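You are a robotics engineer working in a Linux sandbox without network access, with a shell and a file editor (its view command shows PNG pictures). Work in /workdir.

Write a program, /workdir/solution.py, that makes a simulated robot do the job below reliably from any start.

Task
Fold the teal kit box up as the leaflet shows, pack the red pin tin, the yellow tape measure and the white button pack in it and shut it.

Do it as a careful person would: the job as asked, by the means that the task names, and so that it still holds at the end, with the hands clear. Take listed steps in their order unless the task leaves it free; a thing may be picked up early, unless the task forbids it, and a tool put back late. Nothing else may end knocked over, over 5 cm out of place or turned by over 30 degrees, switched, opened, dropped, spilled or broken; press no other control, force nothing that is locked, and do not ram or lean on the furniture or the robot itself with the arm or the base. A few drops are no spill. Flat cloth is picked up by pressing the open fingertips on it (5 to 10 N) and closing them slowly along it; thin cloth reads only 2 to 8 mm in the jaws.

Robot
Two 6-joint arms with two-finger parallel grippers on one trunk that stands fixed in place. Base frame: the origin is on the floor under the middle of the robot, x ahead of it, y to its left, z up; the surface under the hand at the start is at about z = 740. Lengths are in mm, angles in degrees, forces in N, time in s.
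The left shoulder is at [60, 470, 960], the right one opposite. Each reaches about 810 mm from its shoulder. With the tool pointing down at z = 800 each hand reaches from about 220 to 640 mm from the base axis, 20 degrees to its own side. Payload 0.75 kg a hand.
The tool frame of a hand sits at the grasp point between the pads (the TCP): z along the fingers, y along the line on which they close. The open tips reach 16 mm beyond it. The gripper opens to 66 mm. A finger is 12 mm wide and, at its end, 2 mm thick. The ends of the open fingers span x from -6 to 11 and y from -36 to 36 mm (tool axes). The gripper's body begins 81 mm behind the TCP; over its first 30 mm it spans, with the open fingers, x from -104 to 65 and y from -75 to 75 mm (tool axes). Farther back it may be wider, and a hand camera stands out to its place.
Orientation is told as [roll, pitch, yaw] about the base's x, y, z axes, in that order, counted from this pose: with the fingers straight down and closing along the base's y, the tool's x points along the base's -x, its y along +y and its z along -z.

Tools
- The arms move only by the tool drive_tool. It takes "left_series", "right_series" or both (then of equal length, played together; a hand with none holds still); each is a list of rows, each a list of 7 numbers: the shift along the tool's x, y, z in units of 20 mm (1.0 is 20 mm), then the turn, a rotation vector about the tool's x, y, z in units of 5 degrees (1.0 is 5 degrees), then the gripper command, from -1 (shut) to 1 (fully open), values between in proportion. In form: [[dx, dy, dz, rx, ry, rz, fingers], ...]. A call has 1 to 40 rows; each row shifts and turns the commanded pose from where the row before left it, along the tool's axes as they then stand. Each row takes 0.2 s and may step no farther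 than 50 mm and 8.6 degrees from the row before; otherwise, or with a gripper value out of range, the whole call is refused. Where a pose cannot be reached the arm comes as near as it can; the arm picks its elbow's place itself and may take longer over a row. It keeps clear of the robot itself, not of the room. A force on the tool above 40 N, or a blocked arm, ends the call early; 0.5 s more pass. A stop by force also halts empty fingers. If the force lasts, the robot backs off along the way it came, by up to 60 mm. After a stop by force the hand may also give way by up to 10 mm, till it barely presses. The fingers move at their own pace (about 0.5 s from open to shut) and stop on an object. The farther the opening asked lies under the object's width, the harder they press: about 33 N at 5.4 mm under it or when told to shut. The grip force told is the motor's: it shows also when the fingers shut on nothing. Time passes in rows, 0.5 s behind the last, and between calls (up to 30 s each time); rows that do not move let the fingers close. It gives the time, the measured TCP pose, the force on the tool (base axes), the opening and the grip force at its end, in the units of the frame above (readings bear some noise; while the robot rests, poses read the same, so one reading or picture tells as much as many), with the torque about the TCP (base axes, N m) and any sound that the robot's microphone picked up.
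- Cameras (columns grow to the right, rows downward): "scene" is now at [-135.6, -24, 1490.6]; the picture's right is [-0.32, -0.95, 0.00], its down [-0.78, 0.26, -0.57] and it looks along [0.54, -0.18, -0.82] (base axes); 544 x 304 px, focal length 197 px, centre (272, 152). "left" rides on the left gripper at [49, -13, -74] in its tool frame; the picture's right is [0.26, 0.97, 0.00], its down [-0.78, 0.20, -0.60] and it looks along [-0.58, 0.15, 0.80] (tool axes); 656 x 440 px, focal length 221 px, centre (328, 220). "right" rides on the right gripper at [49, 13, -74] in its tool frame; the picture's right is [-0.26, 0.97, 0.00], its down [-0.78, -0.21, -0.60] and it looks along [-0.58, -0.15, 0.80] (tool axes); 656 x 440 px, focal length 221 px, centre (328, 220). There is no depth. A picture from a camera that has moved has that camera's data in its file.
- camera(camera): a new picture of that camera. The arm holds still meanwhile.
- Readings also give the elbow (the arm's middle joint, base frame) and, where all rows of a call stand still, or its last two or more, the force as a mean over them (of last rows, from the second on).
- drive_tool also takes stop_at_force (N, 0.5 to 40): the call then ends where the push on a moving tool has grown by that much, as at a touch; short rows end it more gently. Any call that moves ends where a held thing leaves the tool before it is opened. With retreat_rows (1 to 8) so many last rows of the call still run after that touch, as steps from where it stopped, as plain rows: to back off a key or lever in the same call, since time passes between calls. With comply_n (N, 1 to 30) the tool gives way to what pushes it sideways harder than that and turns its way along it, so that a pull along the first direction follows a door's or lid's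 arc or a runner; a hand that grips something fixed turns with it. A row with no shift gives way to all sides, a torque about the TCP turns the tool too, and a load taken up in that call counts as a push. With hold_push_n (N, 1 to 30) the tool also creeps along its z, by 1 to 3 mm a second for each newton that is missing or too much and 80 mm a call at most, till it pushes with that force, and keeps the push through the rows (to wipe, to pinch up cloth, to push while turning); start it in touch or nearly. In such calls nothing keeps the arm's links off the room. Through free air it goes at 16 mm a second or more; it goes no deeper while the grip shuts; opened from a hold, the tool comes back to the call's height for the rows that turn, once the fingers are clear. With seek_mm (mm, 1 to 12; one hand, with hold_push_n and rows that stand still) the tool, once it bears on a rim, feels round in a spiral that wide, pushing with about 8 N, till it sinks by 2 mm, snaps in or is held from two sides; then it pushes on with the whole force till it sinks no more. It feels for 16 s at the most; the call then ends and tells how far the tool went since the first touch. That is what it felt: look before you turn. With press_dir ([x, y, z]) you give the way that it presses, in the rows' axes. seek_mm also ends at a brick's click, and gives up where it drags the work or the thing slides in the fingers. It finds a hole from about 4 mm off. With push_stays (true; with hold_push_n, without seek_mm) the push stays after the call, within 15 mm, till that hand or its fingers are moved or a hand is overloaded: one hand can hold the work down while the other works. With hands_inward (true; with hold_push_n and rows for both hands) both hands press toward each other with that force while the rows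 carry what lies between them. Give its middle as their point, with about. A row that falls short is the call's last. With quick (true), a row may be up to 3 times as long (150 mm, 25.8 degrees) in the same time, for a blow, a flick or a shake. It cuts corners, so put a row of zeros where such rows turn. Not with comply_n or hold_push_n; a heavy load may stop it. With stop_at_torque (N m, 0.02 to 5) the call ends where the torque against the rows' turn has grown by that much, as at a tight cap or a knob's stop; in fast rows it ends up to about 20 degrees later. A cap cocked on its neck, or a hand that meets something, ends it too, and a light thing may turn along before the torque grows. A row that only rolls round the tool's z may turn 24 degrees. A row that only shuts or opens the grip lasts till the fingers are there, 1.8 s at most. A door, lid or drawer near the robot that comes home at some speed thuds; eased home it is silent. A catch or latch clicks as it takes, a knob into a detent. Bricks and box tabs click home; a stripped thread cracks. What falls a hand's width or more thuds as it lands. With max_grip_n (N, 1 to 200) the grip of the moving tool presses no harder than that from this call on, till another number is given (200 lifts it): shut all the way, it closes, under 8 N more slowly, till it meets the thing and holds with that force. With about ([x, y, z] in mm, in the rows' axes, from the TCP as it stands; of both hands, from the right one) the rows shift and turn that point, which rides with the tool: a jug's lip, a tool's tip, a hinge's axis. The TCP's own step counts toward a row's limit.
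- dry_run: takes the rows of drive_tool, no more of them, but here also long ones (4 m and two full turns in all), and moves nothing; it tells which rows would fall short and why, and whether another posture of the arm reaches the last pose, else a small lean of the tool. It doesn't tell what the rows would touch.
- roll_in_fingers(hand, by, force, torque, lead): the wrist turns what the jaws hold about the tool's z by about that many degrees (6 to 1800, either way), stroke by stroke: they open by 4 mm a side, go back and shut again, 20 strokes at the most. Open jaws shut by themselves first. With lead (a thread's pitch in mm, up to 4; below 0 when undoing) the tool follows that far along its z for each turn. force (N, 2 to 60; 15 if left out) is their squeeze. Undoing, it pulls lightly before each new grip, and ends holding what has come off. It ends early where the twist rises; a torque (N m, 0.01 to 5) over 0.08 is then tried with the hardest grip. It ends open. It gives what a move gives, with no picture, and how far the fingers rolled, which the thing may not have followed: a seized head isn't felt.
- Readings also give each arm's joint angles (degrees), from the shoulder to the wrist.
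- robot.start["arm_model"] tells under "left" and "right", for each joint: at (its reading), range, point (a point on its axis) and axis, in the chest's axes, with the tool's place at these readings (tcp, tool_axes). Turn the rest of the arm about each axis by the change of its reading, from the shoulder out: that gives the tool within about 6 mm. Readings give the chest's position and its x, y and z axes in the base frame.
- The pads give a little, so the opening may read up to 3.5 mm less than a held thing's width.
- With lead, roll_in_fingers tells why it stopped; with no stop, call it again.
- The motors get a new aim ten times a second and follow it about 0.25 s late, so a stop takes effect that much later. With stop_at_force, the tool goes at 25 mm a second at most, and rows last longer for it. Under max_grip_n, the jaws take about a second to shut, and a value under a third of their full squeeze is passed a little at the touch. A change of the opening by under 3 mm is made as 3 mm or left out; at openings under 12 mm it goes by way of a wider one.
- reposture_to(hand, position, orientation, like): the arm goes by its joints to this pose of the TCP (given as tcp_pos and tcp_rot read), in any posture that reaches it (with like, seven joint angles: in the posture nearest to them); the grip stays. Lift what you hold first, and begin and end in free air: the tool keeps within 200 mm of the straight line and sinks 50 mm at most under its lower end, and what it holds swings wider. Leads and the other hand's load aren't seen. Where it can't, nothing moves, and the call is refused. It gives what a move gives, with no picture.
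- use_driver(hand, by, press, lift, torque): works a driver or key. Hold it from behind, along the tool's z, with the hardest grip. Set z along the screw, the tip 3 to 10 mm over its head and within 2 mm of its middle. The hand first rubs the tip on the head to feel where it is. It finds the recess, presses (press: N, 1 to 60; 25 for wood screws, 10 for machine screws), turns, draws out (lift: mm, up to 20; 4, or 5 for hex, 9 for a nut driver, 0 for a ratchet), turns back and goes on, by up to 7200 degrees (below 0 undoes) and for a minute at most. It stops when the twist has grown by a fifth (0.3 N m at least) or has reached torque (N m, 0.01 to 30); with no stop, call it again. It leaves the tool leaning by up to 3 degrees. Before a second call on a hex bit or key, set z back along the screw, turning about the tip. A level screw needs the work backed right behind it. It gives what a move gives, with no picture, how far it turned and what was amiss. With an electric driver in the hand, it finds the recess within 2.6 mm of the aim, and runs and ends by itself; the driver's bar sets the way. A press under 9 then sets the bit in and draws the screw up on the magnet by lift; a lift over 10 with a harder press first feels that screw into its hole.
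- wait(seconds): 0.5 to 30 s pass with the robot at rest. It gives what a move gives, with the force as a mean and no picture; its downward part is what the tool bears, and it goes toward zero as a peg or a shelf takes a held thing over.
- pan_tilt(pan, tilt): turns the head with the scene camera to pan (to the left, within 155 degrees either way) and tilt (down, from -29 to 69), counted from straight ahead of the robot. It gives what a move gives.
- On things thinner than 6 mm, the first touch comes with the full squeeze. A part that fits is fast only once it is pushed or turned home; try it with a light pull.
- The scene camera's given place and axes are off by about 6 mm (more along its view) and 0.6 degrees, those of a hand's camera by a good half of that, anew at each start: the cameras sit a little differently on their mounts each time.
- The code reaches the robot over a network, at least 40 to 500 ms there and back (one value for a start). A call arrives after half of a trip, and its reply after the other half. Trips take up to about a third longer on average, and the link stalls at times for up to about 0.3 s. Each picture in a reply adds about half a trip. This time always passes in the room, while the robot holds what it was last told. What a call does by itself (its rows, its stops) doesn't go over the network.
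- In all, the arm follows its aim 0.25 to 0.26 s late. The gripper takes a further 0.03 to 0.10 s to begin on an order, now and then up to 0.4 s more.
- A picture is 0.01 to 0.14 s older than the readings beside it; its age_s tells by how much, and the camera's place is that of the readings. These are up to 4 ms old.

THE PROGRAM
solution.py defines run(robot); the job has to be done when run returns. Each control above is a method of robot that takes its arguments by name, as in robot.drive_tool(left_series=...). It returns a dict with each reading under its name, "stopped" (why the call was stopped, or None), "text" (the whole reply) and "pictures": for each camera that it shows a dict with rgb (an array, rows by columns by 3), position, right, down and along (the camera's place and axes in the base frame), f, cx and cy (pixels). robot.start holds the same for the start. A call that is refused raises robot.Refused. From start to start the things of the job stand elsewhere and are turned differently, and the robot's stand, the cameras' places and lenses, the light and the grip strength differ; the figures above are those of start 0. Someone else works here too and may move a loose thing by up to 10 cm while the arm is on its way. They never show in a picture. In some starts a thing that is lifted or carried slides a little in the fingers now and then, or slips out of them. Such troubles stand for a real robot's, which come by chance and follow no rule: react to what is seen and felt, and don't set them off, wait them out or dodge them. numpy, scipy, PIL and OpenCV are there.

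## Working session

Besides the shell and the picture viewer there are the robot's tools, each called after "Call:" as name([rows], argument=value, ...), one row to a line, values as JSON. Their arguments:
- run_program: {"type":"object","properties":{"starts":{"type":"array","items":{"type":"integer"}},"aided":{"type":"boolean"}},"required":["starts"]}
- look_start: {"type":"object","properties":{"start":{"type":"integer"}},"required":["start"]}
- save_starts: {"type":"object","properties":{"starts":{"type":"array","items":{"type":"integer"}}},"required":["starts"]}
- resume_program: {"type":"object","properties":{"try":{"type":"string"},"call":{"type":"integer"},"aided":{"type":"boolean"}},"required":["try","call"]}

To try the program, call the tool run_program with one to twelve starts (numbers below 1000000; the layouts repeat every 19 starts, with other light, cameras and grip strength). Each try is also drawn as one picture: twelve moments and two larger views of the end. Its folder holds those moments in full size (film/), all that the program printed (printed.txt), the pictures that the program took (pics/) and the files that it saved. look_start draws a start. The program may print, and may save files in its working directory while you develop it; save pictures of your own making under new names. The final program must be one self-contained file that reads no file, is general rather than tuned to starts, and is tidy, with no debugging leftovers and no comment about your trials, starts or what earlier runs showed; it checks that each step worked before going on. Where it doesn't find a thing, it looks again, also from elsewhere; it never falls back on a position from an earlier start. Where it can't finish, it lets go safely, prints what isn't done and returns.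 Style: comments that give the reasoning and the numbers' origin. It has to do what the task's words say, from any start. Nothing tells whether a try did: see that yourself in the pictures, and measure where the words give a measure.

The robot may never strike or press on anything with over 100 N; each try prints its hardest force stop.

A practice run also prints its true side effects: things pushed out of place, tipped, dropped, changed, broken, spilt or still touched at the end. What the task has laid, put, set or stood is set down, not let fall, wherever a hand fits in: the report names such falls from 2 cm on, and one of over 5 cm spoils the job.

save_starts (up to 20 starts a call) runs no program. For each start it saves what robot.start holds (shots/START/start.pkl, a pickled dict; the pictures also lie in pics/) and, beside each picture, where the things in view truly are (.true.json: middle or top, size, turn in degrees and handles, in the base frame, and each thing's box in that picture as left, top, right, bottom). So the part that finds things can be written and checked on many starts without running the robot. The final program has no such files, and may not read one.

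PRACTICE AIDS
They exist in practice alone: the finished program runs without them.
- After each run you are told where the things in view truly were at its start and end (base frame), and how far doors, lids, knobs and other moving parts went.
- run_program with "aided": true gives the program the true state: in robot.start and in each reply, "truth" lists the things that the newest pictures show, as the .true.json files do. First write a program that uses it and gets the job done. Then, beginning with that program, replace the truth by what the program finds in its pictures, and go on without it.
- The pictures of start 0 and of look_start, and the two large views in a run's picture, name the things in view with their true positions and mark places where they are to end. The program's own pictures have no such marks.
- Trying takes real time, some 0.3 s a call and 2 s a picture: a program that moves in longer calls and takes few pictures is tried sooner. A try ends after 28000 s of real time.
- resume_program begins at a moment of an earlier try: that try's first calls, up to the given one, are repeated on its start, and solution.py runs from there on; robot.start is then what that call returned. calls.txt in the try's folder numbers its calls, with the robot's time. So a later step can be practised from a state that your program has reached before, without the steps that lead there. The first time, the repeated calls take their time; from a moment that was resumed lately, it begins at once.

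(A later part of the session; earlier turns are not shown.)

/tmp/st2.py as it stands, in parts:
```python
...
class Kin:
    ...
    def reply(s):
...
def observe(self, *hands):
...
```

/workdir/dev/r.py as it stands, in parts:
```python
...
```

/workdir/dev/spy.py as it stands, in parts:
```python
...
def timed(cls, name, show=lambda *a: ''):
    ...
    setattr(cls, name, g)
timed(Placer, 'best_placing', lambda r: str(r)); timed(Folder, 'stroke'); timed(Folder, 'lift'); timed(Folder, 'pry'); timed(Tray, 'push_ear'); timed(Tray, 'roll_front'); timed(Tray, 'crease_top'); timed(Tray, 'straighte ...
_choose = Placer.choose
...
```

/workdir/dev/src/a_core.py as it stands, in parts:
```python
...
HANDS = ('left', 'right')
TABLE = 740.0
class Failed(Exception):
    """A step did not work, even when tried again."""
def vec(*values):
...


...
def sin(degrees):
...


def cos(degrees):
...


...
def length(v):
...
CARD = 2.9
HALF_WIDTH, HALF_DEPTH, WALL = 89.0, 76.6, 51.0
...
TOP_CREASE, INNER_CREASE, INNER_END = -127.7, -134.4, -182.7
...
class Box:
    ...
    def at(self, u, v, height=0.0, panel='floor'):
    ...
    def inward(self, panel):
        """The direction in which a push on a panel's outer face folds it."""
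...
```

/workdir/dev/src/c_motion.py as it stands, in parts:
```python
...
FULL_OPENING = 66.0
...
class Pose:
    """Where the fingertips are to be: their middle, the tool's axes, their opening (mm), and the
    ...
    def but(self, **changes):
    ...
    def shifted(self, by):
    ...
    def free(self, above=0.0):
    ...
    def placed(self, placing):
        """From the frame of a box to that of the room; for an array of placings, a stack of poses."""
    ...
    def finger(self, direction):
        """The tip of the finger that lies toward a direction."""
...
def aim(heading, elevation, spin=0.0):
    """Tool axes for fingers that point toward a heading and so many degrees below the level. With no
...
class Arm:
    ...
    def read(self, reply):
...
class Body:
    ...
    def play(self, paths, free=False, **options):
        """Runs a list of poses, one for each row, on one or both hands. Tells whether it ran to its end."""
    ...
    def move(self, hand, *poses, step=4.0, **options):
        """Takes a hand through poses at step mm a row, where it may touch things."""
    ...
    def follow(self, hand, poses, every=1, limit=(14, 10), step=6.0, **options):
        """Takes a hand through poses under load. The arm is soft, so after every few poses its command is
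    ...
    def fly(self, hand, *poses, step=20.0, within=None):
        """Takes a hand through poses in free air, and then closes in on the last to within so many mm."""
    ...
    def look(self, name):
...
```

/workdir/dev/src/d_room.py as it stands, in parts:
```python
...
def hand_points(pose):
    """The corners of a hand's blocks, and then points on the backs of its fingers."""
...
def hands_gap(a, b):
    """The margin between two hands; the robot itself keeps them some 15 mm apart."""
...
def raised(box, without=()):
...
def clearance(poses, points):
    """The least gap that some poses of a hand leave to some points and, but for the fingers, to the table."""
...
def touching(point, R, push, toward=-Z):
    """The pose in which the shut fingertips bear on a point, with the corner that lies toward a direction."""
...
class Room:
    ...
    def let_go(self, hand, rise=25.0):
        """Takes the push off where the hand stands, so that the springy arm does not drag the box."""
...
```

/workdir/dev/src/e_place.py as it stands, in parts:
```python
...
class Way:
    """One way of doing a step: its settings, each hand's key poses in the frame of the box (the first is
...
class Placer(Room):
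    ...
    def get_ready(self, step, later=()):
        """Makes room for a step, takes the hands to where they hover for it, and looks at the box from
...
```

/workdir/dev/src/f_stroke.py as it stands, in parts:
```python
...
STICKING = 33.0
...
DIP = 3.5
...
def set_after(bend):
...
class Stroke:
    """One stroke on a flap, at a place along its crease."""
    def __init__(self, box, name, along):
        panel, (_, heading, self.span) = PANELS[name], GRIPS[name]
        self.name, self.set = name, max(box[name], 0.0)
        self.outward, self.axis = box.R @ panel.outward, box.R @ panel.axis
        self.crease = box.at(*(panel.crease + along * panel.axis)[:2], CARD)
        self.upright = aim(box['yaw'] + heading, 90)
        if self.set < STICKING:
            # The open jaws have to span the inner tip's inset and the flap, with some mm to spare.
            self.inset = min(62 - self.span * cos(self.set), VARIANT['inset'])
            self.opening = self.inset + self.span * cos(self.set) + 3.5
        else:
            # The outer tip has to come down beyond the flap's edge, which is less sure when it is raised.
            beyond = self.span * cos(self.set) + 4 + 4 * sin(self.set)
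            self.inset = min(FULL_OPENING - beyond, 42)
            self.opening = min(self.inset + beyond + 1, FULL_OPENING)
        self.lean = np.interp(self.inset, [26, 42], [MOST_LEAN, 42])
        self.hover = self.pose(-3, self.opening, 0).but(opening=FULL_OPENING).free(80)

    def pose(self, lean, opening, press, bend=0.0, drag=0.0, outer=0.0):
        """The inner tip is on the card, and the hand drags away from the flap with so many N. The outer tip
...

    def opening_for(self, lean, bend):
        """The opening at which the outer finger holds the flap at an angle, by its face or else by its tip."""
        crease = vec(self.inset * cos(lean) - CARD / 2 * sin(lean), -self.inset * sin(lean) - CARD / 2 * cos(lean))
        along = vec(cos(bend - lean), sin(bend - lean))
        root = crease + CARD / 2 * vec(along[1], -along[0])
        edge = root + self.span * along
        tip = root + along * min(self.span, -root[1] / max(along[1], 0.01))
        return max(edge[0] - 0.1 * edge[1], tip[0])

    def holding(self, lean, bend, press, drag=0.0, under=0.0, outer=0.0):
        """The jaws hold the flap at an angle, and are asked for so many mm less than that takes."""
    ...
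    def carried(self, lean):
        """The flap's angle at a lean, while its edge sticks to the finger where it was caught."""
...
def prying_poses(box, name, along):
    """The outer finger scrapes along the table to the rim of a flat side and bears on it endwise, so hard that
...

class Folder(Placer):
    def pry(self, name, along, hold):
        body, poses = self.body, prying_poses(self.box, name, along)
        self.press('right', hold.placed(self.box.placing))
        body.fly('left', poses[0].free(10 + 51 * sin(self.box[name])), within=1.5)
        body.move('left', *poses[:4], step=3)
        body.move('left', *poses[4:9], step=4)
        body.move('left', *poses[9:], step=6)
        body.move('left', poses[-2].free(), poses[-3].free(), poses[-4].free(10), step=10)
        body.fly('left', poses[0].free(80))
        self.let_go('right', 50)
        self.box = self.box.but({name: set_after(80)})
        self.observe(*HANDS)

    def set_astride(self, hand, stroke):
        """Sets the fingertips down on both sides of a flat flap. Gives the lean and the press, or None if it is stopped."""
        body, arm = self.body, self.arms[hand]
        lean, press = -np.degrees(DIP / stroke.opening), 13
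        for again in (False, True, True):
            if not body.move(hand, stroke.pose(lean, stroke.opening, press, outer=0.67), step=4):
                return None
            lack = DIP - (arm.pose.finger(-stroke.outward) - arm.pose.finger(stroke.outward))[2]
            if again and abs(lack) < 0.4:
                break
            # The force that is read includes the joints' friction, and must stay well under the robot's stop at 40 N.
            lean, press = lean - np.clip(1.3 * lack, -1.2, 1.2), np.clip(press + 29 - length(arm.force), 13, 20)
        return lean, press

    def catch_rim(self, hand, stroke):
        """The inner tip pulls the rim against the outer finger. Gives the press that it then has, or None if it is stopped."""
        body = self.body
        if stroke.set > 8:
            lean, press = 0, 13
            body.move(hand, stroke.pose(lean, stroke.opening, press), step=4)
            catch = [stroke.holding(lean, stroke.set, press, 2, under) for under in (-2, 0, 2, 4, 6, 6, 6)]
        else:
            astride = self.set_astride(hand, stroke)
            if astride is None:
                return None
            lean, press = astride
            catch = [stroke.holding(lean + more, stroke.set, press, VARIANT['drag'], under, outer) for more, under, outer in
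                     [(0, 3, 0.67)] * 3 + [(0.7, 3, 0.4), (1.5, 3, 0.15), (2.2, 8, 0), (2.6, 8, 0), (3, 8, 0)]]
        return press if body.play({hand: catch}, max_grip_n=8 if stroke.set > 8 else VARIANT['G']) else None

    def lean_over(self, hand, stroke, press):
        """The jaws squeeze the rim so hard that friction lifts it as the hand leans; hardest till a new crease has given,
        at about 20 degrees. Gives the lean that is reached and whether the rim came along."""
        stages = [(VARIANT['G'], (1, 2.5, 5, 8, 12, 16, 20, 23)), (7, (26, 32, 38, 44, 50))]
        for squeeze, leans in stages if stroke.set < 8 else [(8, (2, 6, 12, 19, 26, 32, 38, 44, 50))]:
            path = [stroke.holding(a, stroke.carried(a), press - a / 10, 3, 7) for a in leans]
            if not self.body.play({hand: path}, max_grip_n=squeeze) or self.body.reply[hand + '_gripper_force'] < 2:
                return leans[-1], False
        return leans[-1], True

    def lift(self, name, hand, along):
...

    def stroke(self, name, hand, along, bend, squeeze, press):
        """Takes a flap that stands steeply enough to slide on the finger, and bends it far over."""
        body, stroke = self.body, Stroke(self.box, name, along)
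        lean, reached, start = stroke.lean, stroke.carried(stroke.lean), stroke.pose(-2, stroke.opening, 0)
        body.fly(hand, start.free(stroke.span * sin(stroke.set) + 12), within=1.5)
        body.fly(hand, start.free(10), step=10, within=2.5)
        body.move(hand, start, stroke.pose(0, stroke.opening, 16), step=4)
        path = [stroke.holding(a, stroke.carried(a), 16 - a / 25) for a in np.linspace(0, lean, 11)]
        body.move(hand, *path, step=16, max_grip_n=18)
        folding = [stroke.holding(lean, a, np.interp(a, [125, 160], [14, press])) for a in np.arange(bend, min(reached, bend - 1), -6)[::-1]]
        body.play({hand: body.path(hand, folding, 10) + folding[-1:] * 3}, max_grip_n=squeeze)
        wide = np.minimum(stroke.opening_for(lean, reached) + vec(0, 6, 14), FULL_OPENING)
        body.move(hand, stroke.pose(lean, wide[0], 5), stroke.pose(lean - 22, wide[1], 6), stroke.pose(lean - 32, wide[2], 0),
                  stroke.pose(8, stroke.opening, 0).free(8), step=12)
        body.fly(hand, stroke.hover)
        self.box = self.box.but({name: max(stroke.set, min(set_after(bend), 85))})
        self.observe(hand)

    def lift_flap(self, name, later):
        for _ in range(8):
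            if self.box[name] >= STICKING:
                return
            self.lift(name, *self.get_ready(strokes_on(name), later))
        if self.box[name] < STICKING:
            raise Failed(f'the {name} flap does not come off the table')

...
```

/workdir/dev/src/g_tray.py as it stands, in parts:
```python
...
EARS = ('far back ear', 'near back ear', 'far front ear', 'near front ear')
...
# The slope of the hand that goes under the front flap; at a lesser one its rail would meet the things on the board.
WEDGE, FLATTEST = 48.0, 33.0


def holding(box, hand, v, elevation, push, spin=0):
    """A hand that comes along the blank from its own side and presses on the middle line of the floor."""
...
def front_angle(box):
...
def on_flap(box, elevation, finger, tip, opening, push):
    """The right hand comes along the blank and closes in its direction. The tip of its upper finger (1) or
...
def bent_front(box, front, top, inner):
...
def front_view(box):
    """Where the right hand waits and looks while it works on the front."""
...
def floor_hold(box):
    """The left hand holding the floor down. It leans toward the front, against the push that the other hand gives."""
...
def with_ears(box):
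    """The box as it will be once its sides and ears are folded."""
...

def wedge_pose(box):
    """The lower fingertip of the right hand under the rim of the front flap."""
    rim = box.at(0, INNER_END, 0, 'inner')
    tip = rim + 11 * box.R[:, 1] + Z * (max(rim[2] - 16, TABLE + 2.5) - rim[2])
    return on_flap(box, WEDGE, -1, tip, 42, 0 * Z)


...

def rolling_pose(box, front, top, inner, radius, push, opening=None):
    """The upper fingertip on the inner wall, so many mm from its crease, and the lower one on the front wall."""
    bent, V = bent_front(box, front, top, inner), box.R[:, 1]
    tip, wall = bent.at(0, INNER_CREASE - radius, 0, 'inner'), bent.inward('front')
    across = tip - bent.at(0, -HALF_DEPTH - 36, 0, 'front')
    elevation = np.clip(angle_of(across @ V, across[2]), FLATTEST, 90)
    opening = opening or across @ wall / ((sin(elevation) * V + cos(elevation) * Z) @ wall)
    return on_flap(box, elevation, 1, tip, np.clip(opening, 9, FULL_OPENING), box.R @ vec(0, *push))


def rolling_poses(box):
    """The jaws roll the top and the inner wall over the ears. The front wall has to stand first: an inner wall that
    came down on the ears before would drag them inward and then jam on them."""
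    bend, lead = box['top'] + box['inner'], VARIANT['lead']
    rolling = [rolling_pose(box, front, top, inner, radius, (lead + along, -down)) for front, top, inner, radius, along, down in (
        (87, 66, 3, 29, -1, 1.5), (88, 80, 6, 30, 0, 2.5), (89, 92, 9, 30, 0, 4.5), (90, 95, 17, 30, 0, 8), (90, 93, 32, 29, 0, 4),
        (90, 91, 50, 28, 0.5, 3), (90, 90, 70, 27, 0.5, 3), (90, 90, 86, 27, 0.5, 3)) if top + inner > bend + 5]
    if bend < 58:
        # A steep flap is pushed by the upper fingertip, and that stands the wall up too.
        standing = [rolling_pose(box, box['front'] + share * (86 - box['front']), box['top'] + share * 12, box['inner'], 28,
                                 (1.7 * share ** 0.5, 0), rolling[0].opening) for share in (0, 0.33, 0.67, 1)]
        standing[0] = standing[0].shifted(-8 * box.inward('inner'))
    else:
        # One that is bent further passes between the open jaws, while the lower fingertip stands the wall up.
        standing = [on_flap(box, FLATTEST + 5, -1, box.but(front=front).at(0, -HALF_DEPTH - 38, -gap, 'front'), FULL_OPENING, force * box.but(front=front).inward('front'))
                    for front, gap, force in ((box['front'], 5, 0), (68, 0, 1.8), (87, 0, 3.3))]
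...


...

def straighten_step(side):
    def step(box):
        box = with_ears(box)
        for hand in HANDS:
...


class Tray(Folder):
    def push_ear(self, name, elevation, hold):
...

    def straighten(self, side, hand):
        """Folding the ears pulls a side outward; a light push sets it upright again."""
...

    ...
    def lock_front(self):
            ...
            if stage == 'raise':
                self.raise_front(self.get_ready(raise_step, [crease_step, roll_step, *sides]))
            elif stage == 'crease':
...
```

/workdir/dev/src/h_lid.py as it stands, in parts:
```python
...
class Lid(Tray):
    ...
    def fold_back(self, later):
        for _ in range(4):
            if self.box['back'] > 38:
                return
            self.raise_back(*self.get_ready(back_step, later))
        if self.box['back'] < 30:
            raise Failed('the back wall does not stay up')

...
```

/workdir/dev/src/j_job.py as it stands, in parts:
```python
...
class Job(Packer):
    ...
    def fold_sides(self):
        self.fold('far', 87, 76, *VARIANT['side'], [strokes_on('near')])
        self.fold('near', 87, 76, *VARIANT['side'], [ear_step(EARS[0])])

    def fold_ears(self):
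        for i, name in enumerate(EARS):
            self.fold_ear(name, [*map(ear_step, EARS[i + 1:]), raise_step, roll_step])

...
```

```bash
cd /workdir/dev; cat x33.py | cut -c1-240; ls -d ../runs/033* ../runs/034*; for d in ../runs/033*; do echo $d; grep -v "survey\|^ *[0-9]* go\|margin" $d/log.txt | sed 's/  */ /g; s/\[ /[/g' | cut -c1-130 | sed -n '4,60p'; break; done
```

```text
def tips(job, hand, out):
    a = job.arms[hand].pose; o, i = job.box.local(a.finger(out)), job.box.local(a.finger(-out))
    log('      inner', i, 'outer', o, 'lean', round(float(np.degrees(np.arcsin((o[2] - i[2]) / max(a.opening, 1)))), 1))
def test_stroke(self, name, hand, along, G, P, outer, drag, rate):
    body, stroke = self.body, Stroke(self.box, name, along); log('TEST', name, hand, along, G, P, outer, drag, rate)
    lean = stroke.lean
    def loaded(pose, extra, drag):
        half = pose.finger(stroke.outward) - pose.p
        return pose.but(push=pose.push - extra * Z - drag * stroke.outward, twist=pose.twist + np.cross(half, -extra * Z))
    body.fly(hand, stroke.start.free(12), within=1.2)
    l0 = -3 - 0.15 * outer
    body.move(hand, stroke.start, loaded(stroke.pose(l0, stroke.opening, P - outer / 2), outer, 0), step=3); tips(self, hand, stroke.outward)
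    body.play({hand: [loaded(stroke.holding(l0, stroke.set, P - outer / 2), outer, drag).but(opening=30)] * 6}, max_grip_n=G); tips(self, hand, stroke.outward)
    path = [loaded(stroke.holding(a, stroke.carried(a), P - a / 8), 0, drag * (1 - a / 50)) for a in np.linspace(0, lean, int(lean / rate) + 1)]
    body.play({hand: [pose.but(opening=30) for pose in path]}, max_grip_n=G); tips(self, hand, stroke.outward)
    reached = stroke.carried(lean)
    wide = np.minimum(stroke.opening_for(lean, reached) + vec(6, 14), FULL_OPENING)
    body.move(hand, stroke.pose(lean - 22, wide[0], 6), stroke.pose(lean - 32, wide[1], 0), stroke.pose(8, stroke.opening, 0).free(8), step=10)
    body.fly(hand, stroke.hover); self.observe(hand); log('RESULT', name, G, P, outer, drag, rate, '->', self.box[name])
def prying_poses(box, spin, force):
    R, poses = aim(box['yaw'] + 90, 80, spin), []
    across = R[:, 1] * np.sign(R[:, 1] @ box.R[:, 1])
    for angle in (0, 1.5, 4, 7, 11, 15, 20, 26, 32, 38, 44, 50):
        bent = box.but(front=box['front'] + angle)
        along, up = bent.frame('front')[1][:, 1], bent.inward('front')
        poses.append(Pose(bent.at(0, INNER_END, 0.3, 'inner') + 20 * across, R, 40, along * np.interp(angle, [15, 50], [force, 4]) + up * np.interp(angle, [0, 4], [-4, 2])))
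    return poses
def pry_step(box):
    for spin in (-90, 90):
        poses = prying_poses(box, spin, 8); hold = holding(box, 'left', 30, 48, vec(0, -3, -21))
        yield Way((spin, hold), {'left': [hold.free(70), hold], 'right': [poses[0].free(70), poses[0], poses[-1]]}, AMPLE)
def test_pry(self, force):
    spin, hold = self.get_ready(pry_step); body, box = self.body, self.box; V = box.R[:, 1]; log('PRY', spin, force)
    poses = prying_poses(box, spin, force); off = poses[0].free().shifted(-5 * V)
    self.press('left', hold.placed(box.placing))
    body.fly('right', off.free(10), within=1.5)
    body.move('right', off, off.but(push=-4 * Z), step=3); tips(self, 'right', -V)
    body.move('right', poses[0].but(push=3 * V - 4 * Z), poses[0], step=3); tips(self, 'right', -V)
    body.move('right', *poses[1:6], step=8); tips(self, 'right', -V)
    body.move('right', *poses[6:], step=12); tips(self, 'right', -V)
    body.move('right', poses[-1].free(), poses[-1].free(15).shifted(-15 * V), step=8)
    body.fly('right', poses[-1].free(40).shifted(-50 * V)); self.let_go('left'); self.observe(*HANDS)
    log('RESULT pry', force, '->', self.box['front'], self.box['top'], self.box['inner'])
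VARIANT = {}
def run(robot):
    job = begin(robot); save(job, 'survey')
    V = [(16, 22, 6, 3, 5), (10, 20, 7, 0, 5), (16, 22, 0, 3, 5), (22, 24, 6, 6, 8)]
    for name, order in (('far', (0, 3, 3)), ('tuck', (1, 2, 0)), ('far wing', (2, 1, 0))):
        for k in order:
            try:
                if job.choose(strokes_on(name))[0] < -3 and name != 'far': log('SKIP', name); break
                test_stroke(job, name, *job.get_ready(strokes_on(name), [pry_step]), *V[k])
            except Failed as e: log('FAILED', e); break
            if job.box[name] > 2: break
    for force in (8, 11, 14):
        test_pry(job, force)
        if front_angle(job.box) > 6: break
    print(job.body.robot.brief(True))
../runs/033_start13
../runs/033_start16
../runs/033_start18
../runs/033_start7
../runs/033_start9
../runs/034_start18
../runs/033_start13
 -> 27 x=374 y=157 yaw=1
 -> 30 x=374 y=157 yaw=1
TEST far left 0 16 22 6 3 5
 31 test_stroke l [117 4 15] e[2.1 3.5 1.2] F[1 0 1] o59 g0 | 
 32 test_stroke l [115 1 12] e[-0.4 1.2 -1.2] F[0 0 2] o59 g0 | 
 33 test_stroke l [114 1 14] e[-1.3 0.7 0.2] F[-4 2 1] o59 g0 | 
 34 test_stroke l [115 0 14] e[-0.4 -0.1 0.7] F[-8 5 2] o59 g0 | 
 35 test_stroke l [115 2 1] e[0.2 1.6 0.6] F[-7 4 29] o60 g0 | z=742
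 inner [85.3 1.8 3.3] outer [145. 1.3 -0.4] lean -3.5
 36 test_stroke l [116 2 1] e[3.5 1.7 0.1] F[8 -2 22] o50 g15 | x=375 y=156 yaw=2
 inner [90.9 1.7 2.6] outer [141. 1.8 -0.2] lean -3.2
 37 test_stroke l [96 5 14] e[-5.7 5.1 -8.8] F[4 -4 11] o28 g0 | x=369 y=155 yaw=4 z=741 F=4.7
 inner [86.9 4.5 3.9] outer [105.6 5.6 24.6] lean 47.8
 38 test_stroke l [114 -1 16] e[-1.1 -1.4 1.1] F[-7 4 2] o61 g0 | x=366 yaw=3 z=742
 39 test_stroke l [115 0 82] e[0.3 -0.3 0.1] F[-8 6 1] o66 g0 | 
 -> 40 x=366 y=155 yaw=3 F=4.8
RESULT far 16 22 6 3 5 -> 4.8
 -> 42 x=366 y=155 yaw=3 F=4.8
TEST tuck left 0 10 20 7 0 5
 43 test_stroke l [-1 292 13] e[-0.8 -1.4 -0. ] F[1 1 2] o53 g0 | 
 44 test_stroke l [-1 294 13] e[-1.1 0.3 -0.6] F[-4 1 2] o53 g0 | 
 45 test_stroke l [1 294 13] e[0.8 0.1 -0.6] F[0 1 -3] o53 g0 | 
 46 test_stroke l [1 293 2] e[0.7 -0.3 0.7] F[-2 -2 33] o52 g0 | 
 inner [0.1 267.4 3.4] outer [1.2 319.5 0. ] lean -3.7
 47 test_stroke l [1 297 2] e[0.9 6.1 0.4] F[0 5 35] o43 g9 | x=367 y=157
 inner [0.6 275.8 2.9] outer [1.1 319.1 0.3] lean -3.5
 48 test_stroke l [0 284 16] e[0.1 2.1 -4.6] F[-3 6 9] o29 g0 | x=368 y=156
 inner [0.5 274.7 4.9] outer [-0.2 293.5 26.8] lean 49.3
 49 test_stroke l [2 294 14] e[2.3 0. -0.6] F[3 -2 -4] o53 g0 | x=369 y=149
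 50 test_stroke l [-2 297 80] e[-1.5 2.8 -1.6] F[0 0 -5] o66 g0 | 
 -> 51 x=369 y=149 yaw=3 F=4.9
RESULT tuck 10 20 7 0 5 -> 0.0
TEST tuck left 0 16 22 0 3 5
 52 test_stroke l [3 292 14] e[2.8 -2. 0.2] F[1 1 4] o53 g0 | 
 53 test_stroke l [2 292 14] e[1.8 -1.5 0.2] F[3 -1 -2] o53 g0 | 
 54 test_stroke l [-1 294 13] e[-1.2 0.1 -0.4] F[5 -1 -4] o53 g0 | 
 55 test_stroke l [-1 294 13] e[-1.1 0.1 -0.1] F[1 2 -3] o53 g0 | 
 56 test_stroke l [1 294 2] e[1.4 0.6 0. ] F[-1 0 24] o54 g1 | 
 inner [1.2 267.7 2.8] outer [1.5 321.2 0.3] lean -2.8
 57 test_stroke l [1 291 2] e[1.1 -0.5 0.2] F[5 5 21] o46 g14 | 
 inner [1. 267.9 3. ] outer [1.1 313.8 0.6] lean -3.1
 58 test_stroke l [0 283 16] e[-0.1 0.7 -4.8] F[-1 3 9] o28 g0 | y=148 tu=7.2
 inner [0.4 273.4 4.9] outer [-0.6 292.1 26.4] lean 48.9
 59 test_stroke l [2 293 15] e[1.6 -0.5 0.7] F[5 -2 -3] o54 g0 | x=370 y=142
 60 test_stroke l [1 295 82] e[0.7 1.5 0.3] F[0 -2 -4] o66 g0 | 
 -> 61 x=370 y=142 yaw=3 F=4.9 tu=7.2
RESULT tuck 16 22 0 3 5 -> 7.2
 -> 63 x=370 y=142 yaw=3 F=4.9 tu=7.2
TEST far wing left -205 16 22 0 3 5
 64 test_stroke l [107 205 16] e[0.8 -0.1 2.5] F[1 1 3] o52 g0 | 
 65 test_stroke l [106 204 13] e[-0.5 -1.4 -0.5] F[1 -2 3] o52 g0 | 
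 66 test_stroke l [107 204 12] e[0.1 -0.8 -1.2] F[3 -1 -2] o52 g0 | 
 67 test_stroke l [106 205 13] e[-0.3 -0. -0.5] F[-2 1 -1] o52 g0 | 
 68 test_stroke l [108 204 2] e[1.7 -0.9 0.1] F[7 -4 20] o51 g0 | 
 inner [82.6 204.2 2.9] outer [134. 204.1 0.5] lean -2.7
 69 test_stroke l [105 204 2] e[1. -0.8 0.4] F[10 -3 18] o45 g14 | 
 inner [82.5 204.3 3. ] outer [127.7 204.1 1.1] lean -2.4
```

```bash
cd /workdir/dev; cat x34.py | cut -c1-240; for d in ../runs/034*; do echo $d; grep -v "survey\|^ *[0-9]* go\|margin" $d/log.txt | sed 's/  */ /g; s/\[ /[/g' | cut -c1-130 | grep -n -i "test\|result\|inner\|creep" | head -70; done
```

```text
def tips(job, hand, out):
    a = job.arms[hand].pose; o, i = job.box.local(a.finger(out)), job.box.local(a.finger(-out))
    log('      inner', i, 'outer', o, 'lean', round(float(np.degrees(np.arcsin((o[2] - i[2]) / max(a.opening, 1)))), 1))
def test_stroke(self, name, hand, along, G, P, outer, drag, rate):
    body, stroke = self.body, Stroke(self.box, name, along); log('TEST', name, hand, along, G, P, outer, drag, rate)
    lean = stroke.lean
    def loaded(pose, extra, drag):
        half = pose.finger(stroke.outward) - pose.p
        return pose.but(push=pose.push - extra * Z - drag * stroke.outward, twist=pose.twist + np.cross(half, -extra * Z))
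    body.fly(hand, stroke.start.free(12), within=1.2)
    l0 = -3 - 0.15 * outer
    body.move(hand, stroke.start, loaded(stroke.pose(l0, stroke.opening, P - outer / 2), outer, 0), step=3); tips(self, hand, stroke.outward)
    body.play({hand: [loaded(stroke.holding(l0, stroke.set, P - outer / 2), outer, drag).but(opening=30)] * 6}, max_grip_n=G); tips(self, hand, stroke.outward)
    path = [loaded(stroke.holding(a, stroke.carried(a), P - a / 8), 0, drag * (1 - a / 50)) for a in np.linspace(0, lean, int(lean / rate) + 1)]
    body.play({hand: [pose.but(opening=30) for pose in path]}, max_grip_n=G); tips(self, hand, stroke.outward)
    reached = stroke.carried(lean)
    wide = np.minimum(stroke.opening_for(lean, reached) + vec(6, 14), FULL_OPENING)
    body.move(hand, stroke.pose(lean - 22, wide[0], 6), stroke.pose(lean - 32, wide[1], 0), stroke.pose(8, stroke.opening, 0).free(8), step=10)
    body.fly(hand, stroke.hover); self.observe(hand); log('RESULT', name, G, P, outer, drag, rate, '->', self.box[name])
def prying_poses(box, spin, force):
    R, poses = aim(box['yaw'] + 90, 80, spin), []
    across = R[:, 1] * np.sign(R[:, 1] @ box.R[:, 1])
    for angle in (0, 1.5, 4, 7, 11, 15, 20, 26, 32, 38, 44, 50):
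        bent = box.but(front=box['front'] + angle)
        along, up = bent.frame('front')[1][:, 1], bent.inward('front')
        poses.append(Pose(bent.at(0, INNER_END, 0.3, 'inner') + 20 * across, R, 40, along * np.interp(angle, [15, 50], [force, 4]) + up * np.interp(angle, [0, 4], [-4, 2])))
    return poses
def pry_step(box):
    for spin in (-90, 90):
        poses = prying_poses(box, spin, 8); hold = holding(box, 'left', 30, 48, vec(0, -3, -21))
        yield Way((spin, hold), {'left': [hold.free(70), hold], 'right': [poses[0].free(70), poses[0], poses[-1]]}, AMPLE)
def test_pry(self, force):
    spin, hold = self.get_ready(pry_step); body, box = self.body, self.box; V = box.R[:, 1]; log('PRY', spin, force)
    poses = prying_poses(box, spin, force); off = poses[0].free().shifted(-5 * V)
    self.press('left', hold.placed(box.placing))
    body.fly('right', off.free(10), within=1.5)
    body.move('right', off, off.but(push=-4 * Z), step=3); tips(self, 'right', -V)
    body.move('right', poses[0].but(push=3 * V - 4 * Z), poses[0], step=3); tips(self, 'right', -V)
    body.move('right', *poses[1:6], step=8); tips(self, 'right', -V)
    body.move('right', *poses[6:], step=12); tips(self, 'right', -V)
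    body.move('right', poses[-1].free(), poses[-1].free(15).shifted(-15 * V), step=8)
    body.fly('right', poses[-1].free(40).shifted(-50 * V)); self.let_go('left'); self.observe(*HANDS)
    log('RESULT pry', force, '->', self.box['front'], self.box['top'], self.box['inner'])

def creep(self, name, hand, along, G, P):
    body, stroke = self.body, Stroke(self.box, name, along); log('CREEP', name, G, P)
    body.fly(hand, stroke.start.free(12), within=1.2)
    body.move(hand, stroke.start, stroke.pose(-3, stroke.opening, P), step=3); tips(self, hand, stroke.outward)
    body.play({hand: [stroke.holding(-3, stroke.set, P).but(opening=30)] * 6}, max_grip_n=G); tips(self, hand, stroke.outward)
    for a in (0, 3, 3, 3, 5, 5, 5, 7, 7, 9, 9, 11, 13, 15, 18):
        body.play({hand: [stroke.holding(a, stroke.carried(a), P).but(opening=30)] * 2}, max_grip_n=G); tips(self, hand, stroke.outward); log('      flap', body.robot.known[name], 't', body.reply['t'])
        if self.arms[hand].opening < 33: break
    body.move(hand, stroke.pose(a - 3, 60, 6), stroke.pose(0, stroke.opening, 0).free(8), step=10)
    body.fly(hand, stroke.hover); self.observe(hand)
def fast(self, name, hand, along, G, P, leans):
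    body, stroke = self.body, Stroke(self.box, name, along); log('FAST', name, G, P, leans); lean = leans[-1]
    body.fly(hand, stroke.start.free(12), within=1.2)
    body.move(hand, stroke.start, stroke.pose(-3, stroke.opening, P), step=3); tips(self, hand, stroke.outward)
    body.play({hand: [stroke.holding(-3, stroke.set, P).but(opening=30)] * 6 + [stroke.holding(a, stroke.carried(a), P - a / 8).but(opening=30) for a in leans]}, max_grip_n=G, quick=True); tips(self, hand, stroke.outward)
    reached = stroke.carried(lean)
    wide = np.minimum(stroke.opening_for(lean, reached) + vec(6, 14), FULL_OPENING)
    body.move(hand, stroke.pose(lean - 22, wide[0], 6), stroke.pose(lean - 32, wide[1], 0), stroke.pose(8, stroke.opening, 0).free(8), step=10)
    body.fly(hand, stroke.hover); self.observe(hand); log('RESULT', name, '->', self.box[name])
def fast_pry(self, force):
    spin, hold = self.get_ready(pry_step); body, box = self.body, self.box; V = box.R[:, 1]; log('PRY', spin, force)
    poses = prying_poses(box, spin, force); off = poses[0].free().shifted(-5 * V)
    self.press('left', hold.placed(box.placing))
    body.fly('right', off.free(10), within=1.5)
    body.move('right', off, off.but(push=-4 * Z), poses[0].but(push=3 * V - 4 * Z), poses[0], step=3); tips(self, 'right', -V)
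    body.play({'right': [poses[i] for i in (5, 8, 11)]}); tips(self, 'right', -V)
    body.move('right', poses[-1].free(), poses[-1].free(15).shifted(-15 * V), step=8)
    body.fly('right', poses[-1].free(40).shifted(-50 * V)); self.let_go('left'); self.observe(*HANDS)
    log('RESULT pry', force, '->', self.box['front'], self.box['top'], self.box['inner'])
VARIANT = {}
def run(robot):
    job = job_from(robot, '033_start18', 'survey')
    creep(job, 'far', *job.get_ready(strokes_on('far'), [pry_step]), 14, 20)
    fast(job, 'tuck', *job.get_ready(strokes_on('tuck'), [pry_step]), 12, 19, (15, 35, 50))
    fast(job, 'far wing', *job.get_ready(strokes_on('far wing'), [pry_step]), 12, 19, (15, 35, 50))
    fast_pry(job, 8)
    print(job.body.robot.brief(True))
../runs/034_start18
2:CREEP far 14 20
3: 31 creep l [114 51 14] e[-1.2 -4.4 0.4] F[0 -1 2] o60 g0 | 
4: 32 creep l [114 56 12] e[-1.4 1.1 -1.8] F[-3 1 2] o60 g0 | 
5: 33 creep l [115 56 12] e[0.4 0.5 -1.8] F[1 0 -2] o60 g0 | 
6: 34 creep l [114 56 12] e[-1.2 1.1 -1.7] F[1 0 -3] o60 g0 | 
7: 35 creep l [114 56 12] e[-1.2 1. -1.5] F[1 -1 -2] o60 g0 | 
8: 36 creep l [117 54 2] e[2. -0.5 0.3] F[-3 3 26] o60 g1 | 
9: inner [86.9 54.6 3.1] outer [147. 54.3 0.1] lean -2.9
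10: 37 creep l [115 54 2] e[2.1 -0.7 0.4] F[3 0 16] o53 g12 | x=283 y=135
11: inner [87.9 54.4 3. ] outer [141.3 54.1 0.7] lean -2.5
12: 38 creep l [114 54 3] e[1.8 -0.6 0.5] F[6 -2 16] o53 g13 | F=3.6
13: inner [87.9 54.5 3.2] outer [141.1 54.2 3.6] lean 0.4
15: 39 creep l [114 54 5] e[1.8 -0.7 0.6] F[5 -1 16] o53 g12 | F=6.5
16: inner [87.8 54.4 3.5] outer [140.9 54.2 6.4] lean 3.2
18: 40 creep l [114 54 5] e[1.7 -0.7 0.6] F[7 -3 16] o53 g12 | 
19: inner [87.7 54.3 3.4] outer [140.8 54.2 6.4] lean 3.3
21: 41 creep l [114 54 5] e[1.6 -0.7 0.7] F[1 0 16] o53 g11 | 
22: inner [87.6 54.3 3.5] outer [140.7 54.2 6.6] lean 3.4
24: 42 creep l [114 54 6] e[1.4 -0.5 0.5] F[6 -3 14] o53 g11 | F=8.6
25: inner [87.4 54.5 3.4] outer [140.4 54.4 8.2] lean 5.2
27: 43 creep l [114 54 6] e[1.4 -0.5 0.6] F[2 0 17] o53 g12 | 
28: inner [87.4 54.5 3.4] outer [140.3 54.4 8.4] lean 5.3
30: 44 creep l [114 54 6] e[1.4 -0.5 0.6] F[4 0 21] o53 g12 | 
31: inner [87.4 54.5 3.4] outer [140.3 54.5 8.4] lean 5.3
33: 45 creep l [114 55 7] e[1.5 -0.4 0.4] F[4 -1 15] o53 g13 | F=10.8
34: inner [87.6 54.6 3.3] outer [140. 54.6 10. ] lean 7.3
36: 46 creep l [114 55 7] e[1.5 -0.3 0.4] F[4 0 18] o53 g13 | 
37: inner [87.6 54.7 3.3] outer [140. 54.6 10. ] lean 7.3
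39: 47 creep l [114 55 8] e[1.4 -0.5 0.3] F[7 -1 15] o53 g13 | F=12.5
40: inner [87.5 54.5 3.4] outer [139.6 54.6 11.6] lean 8.9
42: 48 creep l [113 55 8] e[1.3 -0.5 0.3] F[7 -2 15] o53 g13 | 
43: inner [87.4 54.5 3.4] outer [139.5 54.5 11.6] lean 8.9
45: 49 creep l [113 55 9] e[1.4 -0.4 0.6] F[6 -1 15] o53 g12 | F=14.9
46: inner [87.5 54.6 3.5] outer [139.3 54.7 13.9] lean 11.3
48: 50 creep l [108 54 7] e[-4.2 -0.6 -2. ] F[0 0 16] o34 g0 | F=0.3
49: inner [91. 54.2 3.4] outer [124. 54.6 10.7] lean 12.4
51: 51 creep l [106 54 7] e[-5.4 -0.6 -2.8] F[0 2 17] o30 g0 | 
52: inner [91.7 54.3 3.6] outer [120.4 54.5 10.8] lean 14.0
54: 52 creep l [118 52 13] e[3.1 -2.6 1.9] F[-7 3 1] o60 g0 | x=278 y=136 z=742
55: 53 creep l [116 53 80] e[1.3 -2. -1.5] F[0 -1 -4] o66 g0 | 
62: inner [0.6 267.1 2.8] outer [0.8 320. 0.1] lean -2.9
64: inner [1.7 266.6 4.7] outer [1.3 286. 27.1] lean 48.9
68:RESULT tuck -> 0.1
73: inner [80.2 204.7 2.8] outer [132.2 204.9 0.1] lean -3.0
76: inner [81.7 203.9 3.2] outer [109.9 204.5 16.5] lean 25.3
81:RESULT far wing -> 3.7
103: inner [-0.4 -142.4 7.6] outer [-1. -182.5 0.3] lean -10.2
105: inner [-6.2 -103.8 86.8] outer [-6. -143.1 79.4] lean -10.6
110:RESULT pry 8 -> 1.6 -0.4 -0.8
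```

```bash
cd /workdir/dev; cp src/f_stroke.py old/f_stroke_047.py; cp src/g_tray.py old/g_tray_046.py
python3 - <<'EOF'
s=open('src/f_stroke.py').read()
a=s.index("def prying_poses("); b=s.index("class Folder(Placer):")
s=s[:a]+s[b:]
a=s.index("    def pry(self"); b=s.index("    def stroke(self, name, hand")
new='''    def set_astride(self, hand, stroke):
        """Sets the fingertips down on both sides of a flat flap. Gives the lean and the press, or None if it is stopped."""
        body, arm = self.body, self.arms[hand]
        lean, press = -np.degrees(DIP / stroke.opening), 13
        for again in (False, True, True):
            if not body.move(hand, stroke.pose(lean, stroke.opening, press, outer=0.6), step=4):
                return None
            # The force that is read includes the joints' friction, and must stay well under the robot's stop at 40 N.
            press = np.clip(press + 28 - length(arm.force), 12, 22)
            lack = DIP - (arm.pose.finger(-stroke.outward) - arm.pose.finger(stroke.outward))[2]
            if again and abs(lack) < 0.4:
                break
            lean -= np.clip(1.3 * lack, -1.2, 1.2)
        return lean, press

    def catch_rim(self, hand, stroke):
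        """The inner tip pulls the rim against the outer finger. Gives the press that it then has, or None if that fails."""
        body, arm = self.body, self.arms[hand]
        if stroke.set > 8:
            press = 13
            body.move(hand, stroke.pose(0, stroke.opening, press), step=4)
            catch = [stroke.holding(0, stroke.set, press, 2, under) for under in (-2, 0, 2, 5, 8, 11, 11, 11)]
        else:
            astride = self.set_astride(hand, stroke)
            if astride is None:
                return None
            lean, press = astride
            catch = [stroke.holding(lean + more, stroke.set, press, 3, under, outer) for more, under, outer in
                     ((0.6, 0, 0.3), (0.6, 3, 0.3), (0, 3, 0.6), (0, 6, 0.6), (0, 13, 0.6), (0.7, 13, 0.4), (1.5, 13, 0.15), (2.2, 13, 0), (3, 13, 0))]
        if not body.play({hand: catch}, max_grip_n=stroke.squeeze) or body.reply[hand + '_gripper_force'] < 2:
            return None
        stroke.inset = np.clip(stroke.inset + arm.opening + 1 - stroke.opening_for(0, stroke.set), 3, 22)
        stroke.pinned_at(arm.pose)
        return press

    def lean_over(self, hand, stroke, press):
        """The jaws squeeze the rim so hard that friction lifts it as the hand leans; hardest and slowest till a new crease
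        has given, at about 20 degrees. Gives the lean that is reached and whether the rim came along."""
        stages = [(stroke.squeeze, np.arange(2, 28, 2.5)), (7, (30, 35, 40, 45, 50))]
        for squeeze, leans in stages if stroke.set < 8 else [(stroke.squeeze, (2, 6, 11, 16, 21, 26, 32, 38, 44, 50))]:
            path = [stroke.holding(a, stroke.carried(a), press - max(a - 25, 0) / 5, 3, 8) for a in leans]
            if not self.body.play({hand: path}, max_grip_n=squeeze) or self.body.reply[hand + '_gripper_force'] < 1.5:
                return leans[-1], False
        return leans[-1], True

    def lift(self, name, hand, along):
        """Raises a flap from the table. Each lean leaves it higher, so the next catches its rim further up on the finger."""
        body, arm, stroke = self.body, self.arms[hand], Stroke(self.box, name, along)
        start = stroke.pose(-3, stroke.opening, 0)
        body.fly(hand, start.free(10 + stroke.span * sin(stroke.set)), within=1.8)
        body.move(hand, start, step=4)
        press = self.catch_rim(hand, stroke)
        if press:
            lean, caught = self.lean_over(hand, stroke, press)
            # A leaning fingertip bites into the card. So it stays where it is till the hand is upright again.
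            stroke.pinned_at(arm.pose)
            body.move(hand, stroke.pose(lean * 0.6, arm.opening + 3 * caught, 6), stroke.pose(0, arm.opening + 9 * caught, 3), step=20)
            if caught:
                self.box = self.box.but({name: set_after(stroke.carried(lean))})
        here = arm.pose.but(opening=arm.goal.opening)
        body.move(hand, here, here.free(8), here.but(opening=FULL_OPENING).free(16), step=6)
        body.fly(hand, stroke.hover)
        self.observe(hand)

'''
s=s[:a]+new+s[b:]
s=s.replace("VARIANT['inset'])","15)")
s=s.replace("""        self.lean = np.interp(self.inset""","""        # A new crease takes 4 N at the rim, and a fingertip holds on a rim with 0.3 of the squeeze.
        self.squeeze = np.interp(self.set, [2, 10], [VARIANT['G'], 8])
        self.lean = np.interp(self.inset""")
s=s.replace('''    def opening_for(self''','''    def pinned_at(self, pose):
        """Takes the crease to lie by the inner tip of a pose; the blank moves with that tip."""
        self.crease = self.crease + (pose.finger(-self.outward) + self.inset * self.outward - self.crease) * [1, 1, 0]

    def opening_for(self''')
s=s.replace("for _ in range(8):\n            if self.box[name] >= STICKING","for _ in range(14):\n            if self.box[name] >= STICKING")
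open('src/f_stroke.py','w').write(s)

s=open('src/g_tray.py').read()
a=s.index("def wedge_pose("); b=s.index("def rolling_pose(")
new='''def wall_hold(box):
    """The left hand reaching through between the ears, and holding the front wall flat on the table."""
    return holding(box, 'left', -102, 55, vec(0, -1.5, -20))


def wedge_pose(box):
    """The lower fingertip of the right hand under the rim of the front flap, as that lies while the front wall is flat."""
    rim = box.but(front=0).at(0, INNER_END, 0, 'inner')
    tip = rim + 12 * box.R[:, 1] + Z * (max(rim[2] - 16, TABLE + 2.5) - rim[2])
    return on_flap(box, WEDGE, -1, tip, 36, 0 * Z)


def raising_pose(box, front, top, force):
    """The lower fingertip pushing on the inner wall. Of the creases that are free, the one farthest away gives."""
    bent = bent_front(box, front, top, box['inner'] + 2 * force)
    return on_flap(box, WEDGE, -1, bent.at(0, INNER_END + 13, 0, 'inner'), 36, force * bent.inward('inner'))


def creasing_pose(box, top, force):
    """The shut right hand pushing the flap over, beside the left hand's fingers."""
    bent = bent_front(box, 0, top, box['inner'] + 2 * force)
    return touching(bent.at(-30, INNER_CREASE - 27, 0, 'inner'), aim(box['yaw'] + 90, 42, -90), force * bent.inward('inner'), Z)


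def crease_step(box):
    box = with_ears(box)
    floor, wall, wedge = floor_hold(box), wall_hold(box), wedge_pose(box)
    right = [front_view(box), wedge.shifted(-26 * Y), raising_pose(box, 0, 66, 3), creasing_pose(box, TOP_BEND, 4)]
    for elevation in (80, 65):
        for side, s in (('far', 1), ('near', -1)):
            pinch = Pose(box.at(s * (HALF_WIDTH + 28), 0, CARD / 2, side), aim(box['yaw'] - 90, elevation), 28)
            way = Way(pinch, {'left': [pinch.free(70), floor, wall], 'right': right},
                      min(clearance([pinch], raised(box, [side])), clearance([floor], raised(box))) + 6)
            way.poses['left'].append(pinch)
            yield way


'''
s=s[:a]+new+s[b:]
a=s.index("def rolling_poses("); b=s.index("def straighten_step(")
new='''def standing_pose(box, front, force):
    """The lower finger under the top of the front wall; the flap passes between the open jaws."""
    bent, slope = box.but(front=front), max(front, FLATTEST + 5)
    corner = bent.at(0, TOP_CREASE, 0, 'front')
    tip = corner + box.R @ vec(0, cos(slope), -sin(slope)) * min(12, (corner[2] - TABLE - 2) / sin(slope))
    return on_flap(box, FLATTEST + 5, -1, tip, FULL_OPENING, force * bent.inward('front'))


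def rolling_poses(box):
    """The jaws roll the top and the inner wall over the ears. The front wall has to stand first: an inner wall that
    came down on the ears before would drag them inward and then jam on them."""
    bend, lead = box['top'] + box['inner'], VARIANT['lead']
    rolling = [rolling_pose(box, front, top, inner, radius, (lead + along, -down)) for front, top, inner, radius, along, down in (
        (87, 66, 3, 29, 0, 0.5), (88, 80, 4, 30, 0, 1.5), (89, 92, 7, 30, 0, 3.5), (90, 95, 17, 30, 0, 8), (90, 95, 32, 29, 0, 5),
        (90, 95, 48, 28, 0.5, 4), (90, 95, 66, 27, 0.5, 3), (90, 93, 82, 27, 0.5, 3)) if top + inner > bend + 5]
    standing = [standing_pose(box, front, 2.6) for front in np.linspace(box['front'], 86, 5)]
    outside = standing[0].free().shifted(-22 * box.R[:, 1])
    return [outside.free(60), outside, standing[0].free(), *standing[1:], *rolling]


def roll_step(box):
    box = with_ears(box)
    hold, poses = floor_hold(box), rolling_poses(box if box['top'] + box['inner'] > 45 else bent_front(box, 15, 65, 0))
    yield Way((), {'left': [hold.free(70), hold], 'right': [front_view(box), poses[1], poses[6], poses[-3], poses[-1]]},
              clearance([hold], raised(box)) + 6)


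'''
s=s[:a]+new+s[b:]
a=s.index("def straighten_step("); b=s.index("class Tray(")
s=s[:a]+s[b:]
a=s.index("    def straighten(self"); 
new='''    def get_under_front(self, pinch):
        """The flat flap offers no hold. So the left hand tips the blank up by a side, and the right puts a finger under it."""
        body, box, V = self.body, self.box, self.box.R[:, 1]
        wedge, pinch = wedge_pose(box), pinch.placed(box.placing)
        body.fly('right', wedge.shifted(-34 * V).free(30), wedge.shifted(-26 * V), within=2)
        if box.at(0, INNER_END, 0, 'inner')[2] > TABLE + 16:
            body.fly('right', wedge, step=8, within=2.5)
            return
        shut = pinch.but(opening=0)
        body.fly('left', pinch.free(32), pinch, step=12)
        body.play({'left': [shut] * 6}, max_grip_n=12)
        body.move('left', shut.free(42), step=10)
        body.fly('right', wedge, step=8, within=2.5)
        body.move('left', shut.free(3), pinch.free(3), pinch.free(4), pinch.free(50), step=8)

    def crease_front(self, pinch):
        """Breaks the front wall's crease, and bends the first crease of its top far over. Of the top's two creases, the one
        that has been bent further stays the softer. It has to be the first: a top that lags leaves the tabs too high."""
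        body, box, V = self.body, self.box, self.box.R[:, 1]
        self.get_under_front(pinch)
        if box['front'] < 8:
            self.press('left', floor_hold(box))
            body.follow('right', [raising_pose(box, a, box['top'] + 4, 1.6) for a in np.linspace(6, 42, 6)], every=3, limit=(5, 6), step=8)
            body.move('right', raising_pose(box, 20, box['top'], 0), wedge_pose(box), step=10)
            self.let_go('left', 45)
        wall = wall_hold(box)
        body.fly('left', wall.free(70), wall.free(22), within=2)
        body.move('left', wall.free(), wall, step=4)
        body.follow('right', [raising_pose(box, 0, a, 3) for a in np.linspace(box['top'] + 8, 66, 6)], every=3, limit=(5, 6), step=7)
        back = [raising_pose(box, 0, a, 0) for a in (50, 34)]
        clear = creasing_pose(box, 36, 0).shifted(-32 * V)
        body.move('right', *back, back[-1].shifted(-30 * V), clear, clear, step=12)
        body.follow('right', [creasing_pose(box, a, 4) for a in np.linspace(50, TOP_BEND, 8)], every=2, limit=(10, 8), step=8)
        body.move('right', *[creasing_pose(box, a, 0) for a in (100, 75, 55)], creasing_pose(box, 55, 0).shifted(-25 * V), step=12)
        self.box = bent_front(box, 15, set_after(TOP_BEND), box['inner'])

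    def roll_front(self):
        body, arm, poses = self.body, self.arms['right'], rolling_poses(self.box)
        self.press('left', floor_hold(self.box))
        body.fly('right', *poses[:2], step=14, within=2.5)
        body.heard = ''
        if body.follow('right', poses[2:], limit=(6, 6), step=6, max_grip_n=20):
            body.look('left')
            pinch = poses[-1].but(opening=0)
            for down, squeeze in VARIANT['pinch']:
                if 'click' not in body.heard:
                    body.play({'right': body.path('right', [pinch.but(push=pinch.push * [1, 1, 0] - down * Z).shifted(arm.ahead)], 4)}, max_grip_n=squeeze)
                    body.play({'right': [arm.goal] * 3})
        arm.ahead, here = np.zeros(3), arm.pose.but(opening=arm.goal.opening)
        body.move('right', here, here, here.but(opening=24), here.but(opening=50), step=6)
        body.move('right', here.but(opening=60).free(55), step=10)
        self.box = bent_front(self.box, 90, 90, 90) if 'click' in body.heard else bent_front(self.box, 46, 60, 40)

    def lock_front(self):
        done = []
        while front_angle(self.box) < 250:
            stage = 'crease' if self.box['top'] + self.box['inner'] < 45 else 'roll'
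            if done.count(stage) > VARIANT['tries']:
                raise Failed('the front wall does not lock')
            done.append(stage)
            if stage == 'crease':
                self.crease_front(self.get_ready(crease_step, [roll_step]))
            else:
                self.get_ready(roll_step)
                self.roll_front()
            self.body.fly('right', front_view(self.box))
            self.let_go('left', 70)
            self.observe(*HANDS)
'''
s=s[:a]+new
s=s.replace("WEDGE, FLATTEST = 48.0, 33.0\n","WEDGE, FLATTEST = 48.0, 33.0\n# The top of the front wall is bent so far beforehand; a little further, the flap would meet the hand that holds the wall.\nTOP_BEND = 118.0\n")
open('src/g_tray.py','w').write(s)
s=open('src/j_job.py').read()
s=s.replace("raise_step, roll_step","crease_step, roll_step").replace("87, 76, *VARIANT","80, 76, *VARIANT")
open('src/j_job.py','w').write(s)
s=open('src/h_lid.py').read()
s=s.replace("if self.box['back'] > 38:","if self.box['back'] > 28:").replace("if self.box['back'] < 30:","if self.box['back'] < 25:")
open('src/h_lid.py','w').write(s)
s=open('spy.py').read()
s=s.replace(" timed(Folder, 'pry');","").replace("timed(Tray, 'crease_top'); timed(Tray, 'straighten'); timed(Tray, 'raise_front');","timed(Tray, 'crease_front');")
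open('spy.py','w').write(s)
EOF
cat > variant.py <<'EOF'
VARIANT = dict(side=(170, 200, 20), lead=2, pinch=((3, 14), (10, 22), (18, 30)), tries=1, tuck=(88, 84, 165), limit=1250, G=16)
EOF
grep -h "margin\|best_placing" ../runs/046*/log.txt | head -30
./build.sh spy.py truth.py variant.py r.py; sed -e '/^    save = lambda/,$d' stub.py > /tmp/st2.py; cat >> /tmp/st2.py <<'EOF'
    job.box = with_ears(job.box)
    b = job.box.placed(0*Z)
    for w in crease_step(b): print('gap', w.gap, [[round(hands_gap(a, c)) for c in w.poses['right'][1:]] for a in w.poses['left'][1:]])
    print(clearance([wall_hold(b)], raised(b.but({e: 85 for e in EARS}))), clearance([creasing_pose(b, 36, 0).shifted(-32*Y)], raised(b)))
    for p in rolling_poses(bent_front(b, 15, 65, 0)): print(p.finger(-Z) - TABLE*Z, p.finger(Z) - TABLE*Z, round(hand_points(p)[:32, 2].min() - TABLE))
    job.lock_front(); print(job.slides, robot.t)
EOF
python3 /tmp/st2.py 16
```

```text
  margin raise_step 7.5
  margin raise_step 7.5
  margin crease_step -5.7
>best_placing
<best_placing [348. 100.  20.] cpu 0.9
  margin crease_step 11.5
  margin crease_step 11.5
  margin roll_step -10.8
>best_placing
<best_placing [336. 100.  25.] cpu 0.7
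  margin roll_step -5.5
>best_placing
<best_placing [336. 100.  25.] cpu 0.7
  margin roll_step 4.2
  margin roll_step 4.2
  margin roll_step -3.4
>best_placing
<best_placing [336. 100.  20.] cpu 0.7
  margin roll_step 5.3
  margin roll_step 5.4
gap -11.489341858462893 [[184, 140, 128], [44, -2, -11], [97, 50, 66]]
gap -11.489341858462893 [[184, 140, 128], [44, -2, -11], [97, 49, 28]]
gap -11.489341858462893 [[184, 140, 128], [44, -2, -11], [134, 79, 92]]
gap -11.489341858462893 [[184, 140, 128], [44, -2, -11], [134, 78, 67]]
14.132567658968224 34.25509526641736
[   0.  -138.9   65.9] [ -0.  -98.2 117.9] 93
[   0.  -138.9    5.9] [ -0.  -98.2  57.9] 33
[   0.  -116.9    5.9] [ -0.  -76.2  57.9] 33
[   0.  -110.9   20.5] [ -0.  -70.3  72.5] 47
[   0.  -102.6   30.7] [ -0.  -62.   82.7] 57
[  0.  -92.4  37.2] [ -0.  -51.8  89.2] 64
[  0.  -80.8  40.4] [ -0.  -40.1  92.4] 67
[  0.  -79.3  37.4] [  0.  -42.3  59.5] 93
[  0.  -78.7  37.4] [  0.  -40.9  49.7] 110
[  0.  -78.   37.5] [  0.  -41.6  42.1] 116
[  0.  -62.   35.7] [  0.  -62.   35.7] 117
[  0.  -65.   30.5] [  0.  -65.   30.5] 111
[  0.  -68.9  26.9] [  0.  -68.9  26.9] 108
[  0.  -72.1  25.4] [  0.  -72.1  25.4] 106
Traceback (most recent call last):
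  File "/tmp/st2.py", line 55, in <module>
    job.lock_front(); print(job.slides, robot.t)
    ~~~~~~~~~~~~~~^^
  File "<string>", line 1540, in lock_front
  File "<string>", line 1085, in get_ready
Failed: there is no room on the table for the next step
```

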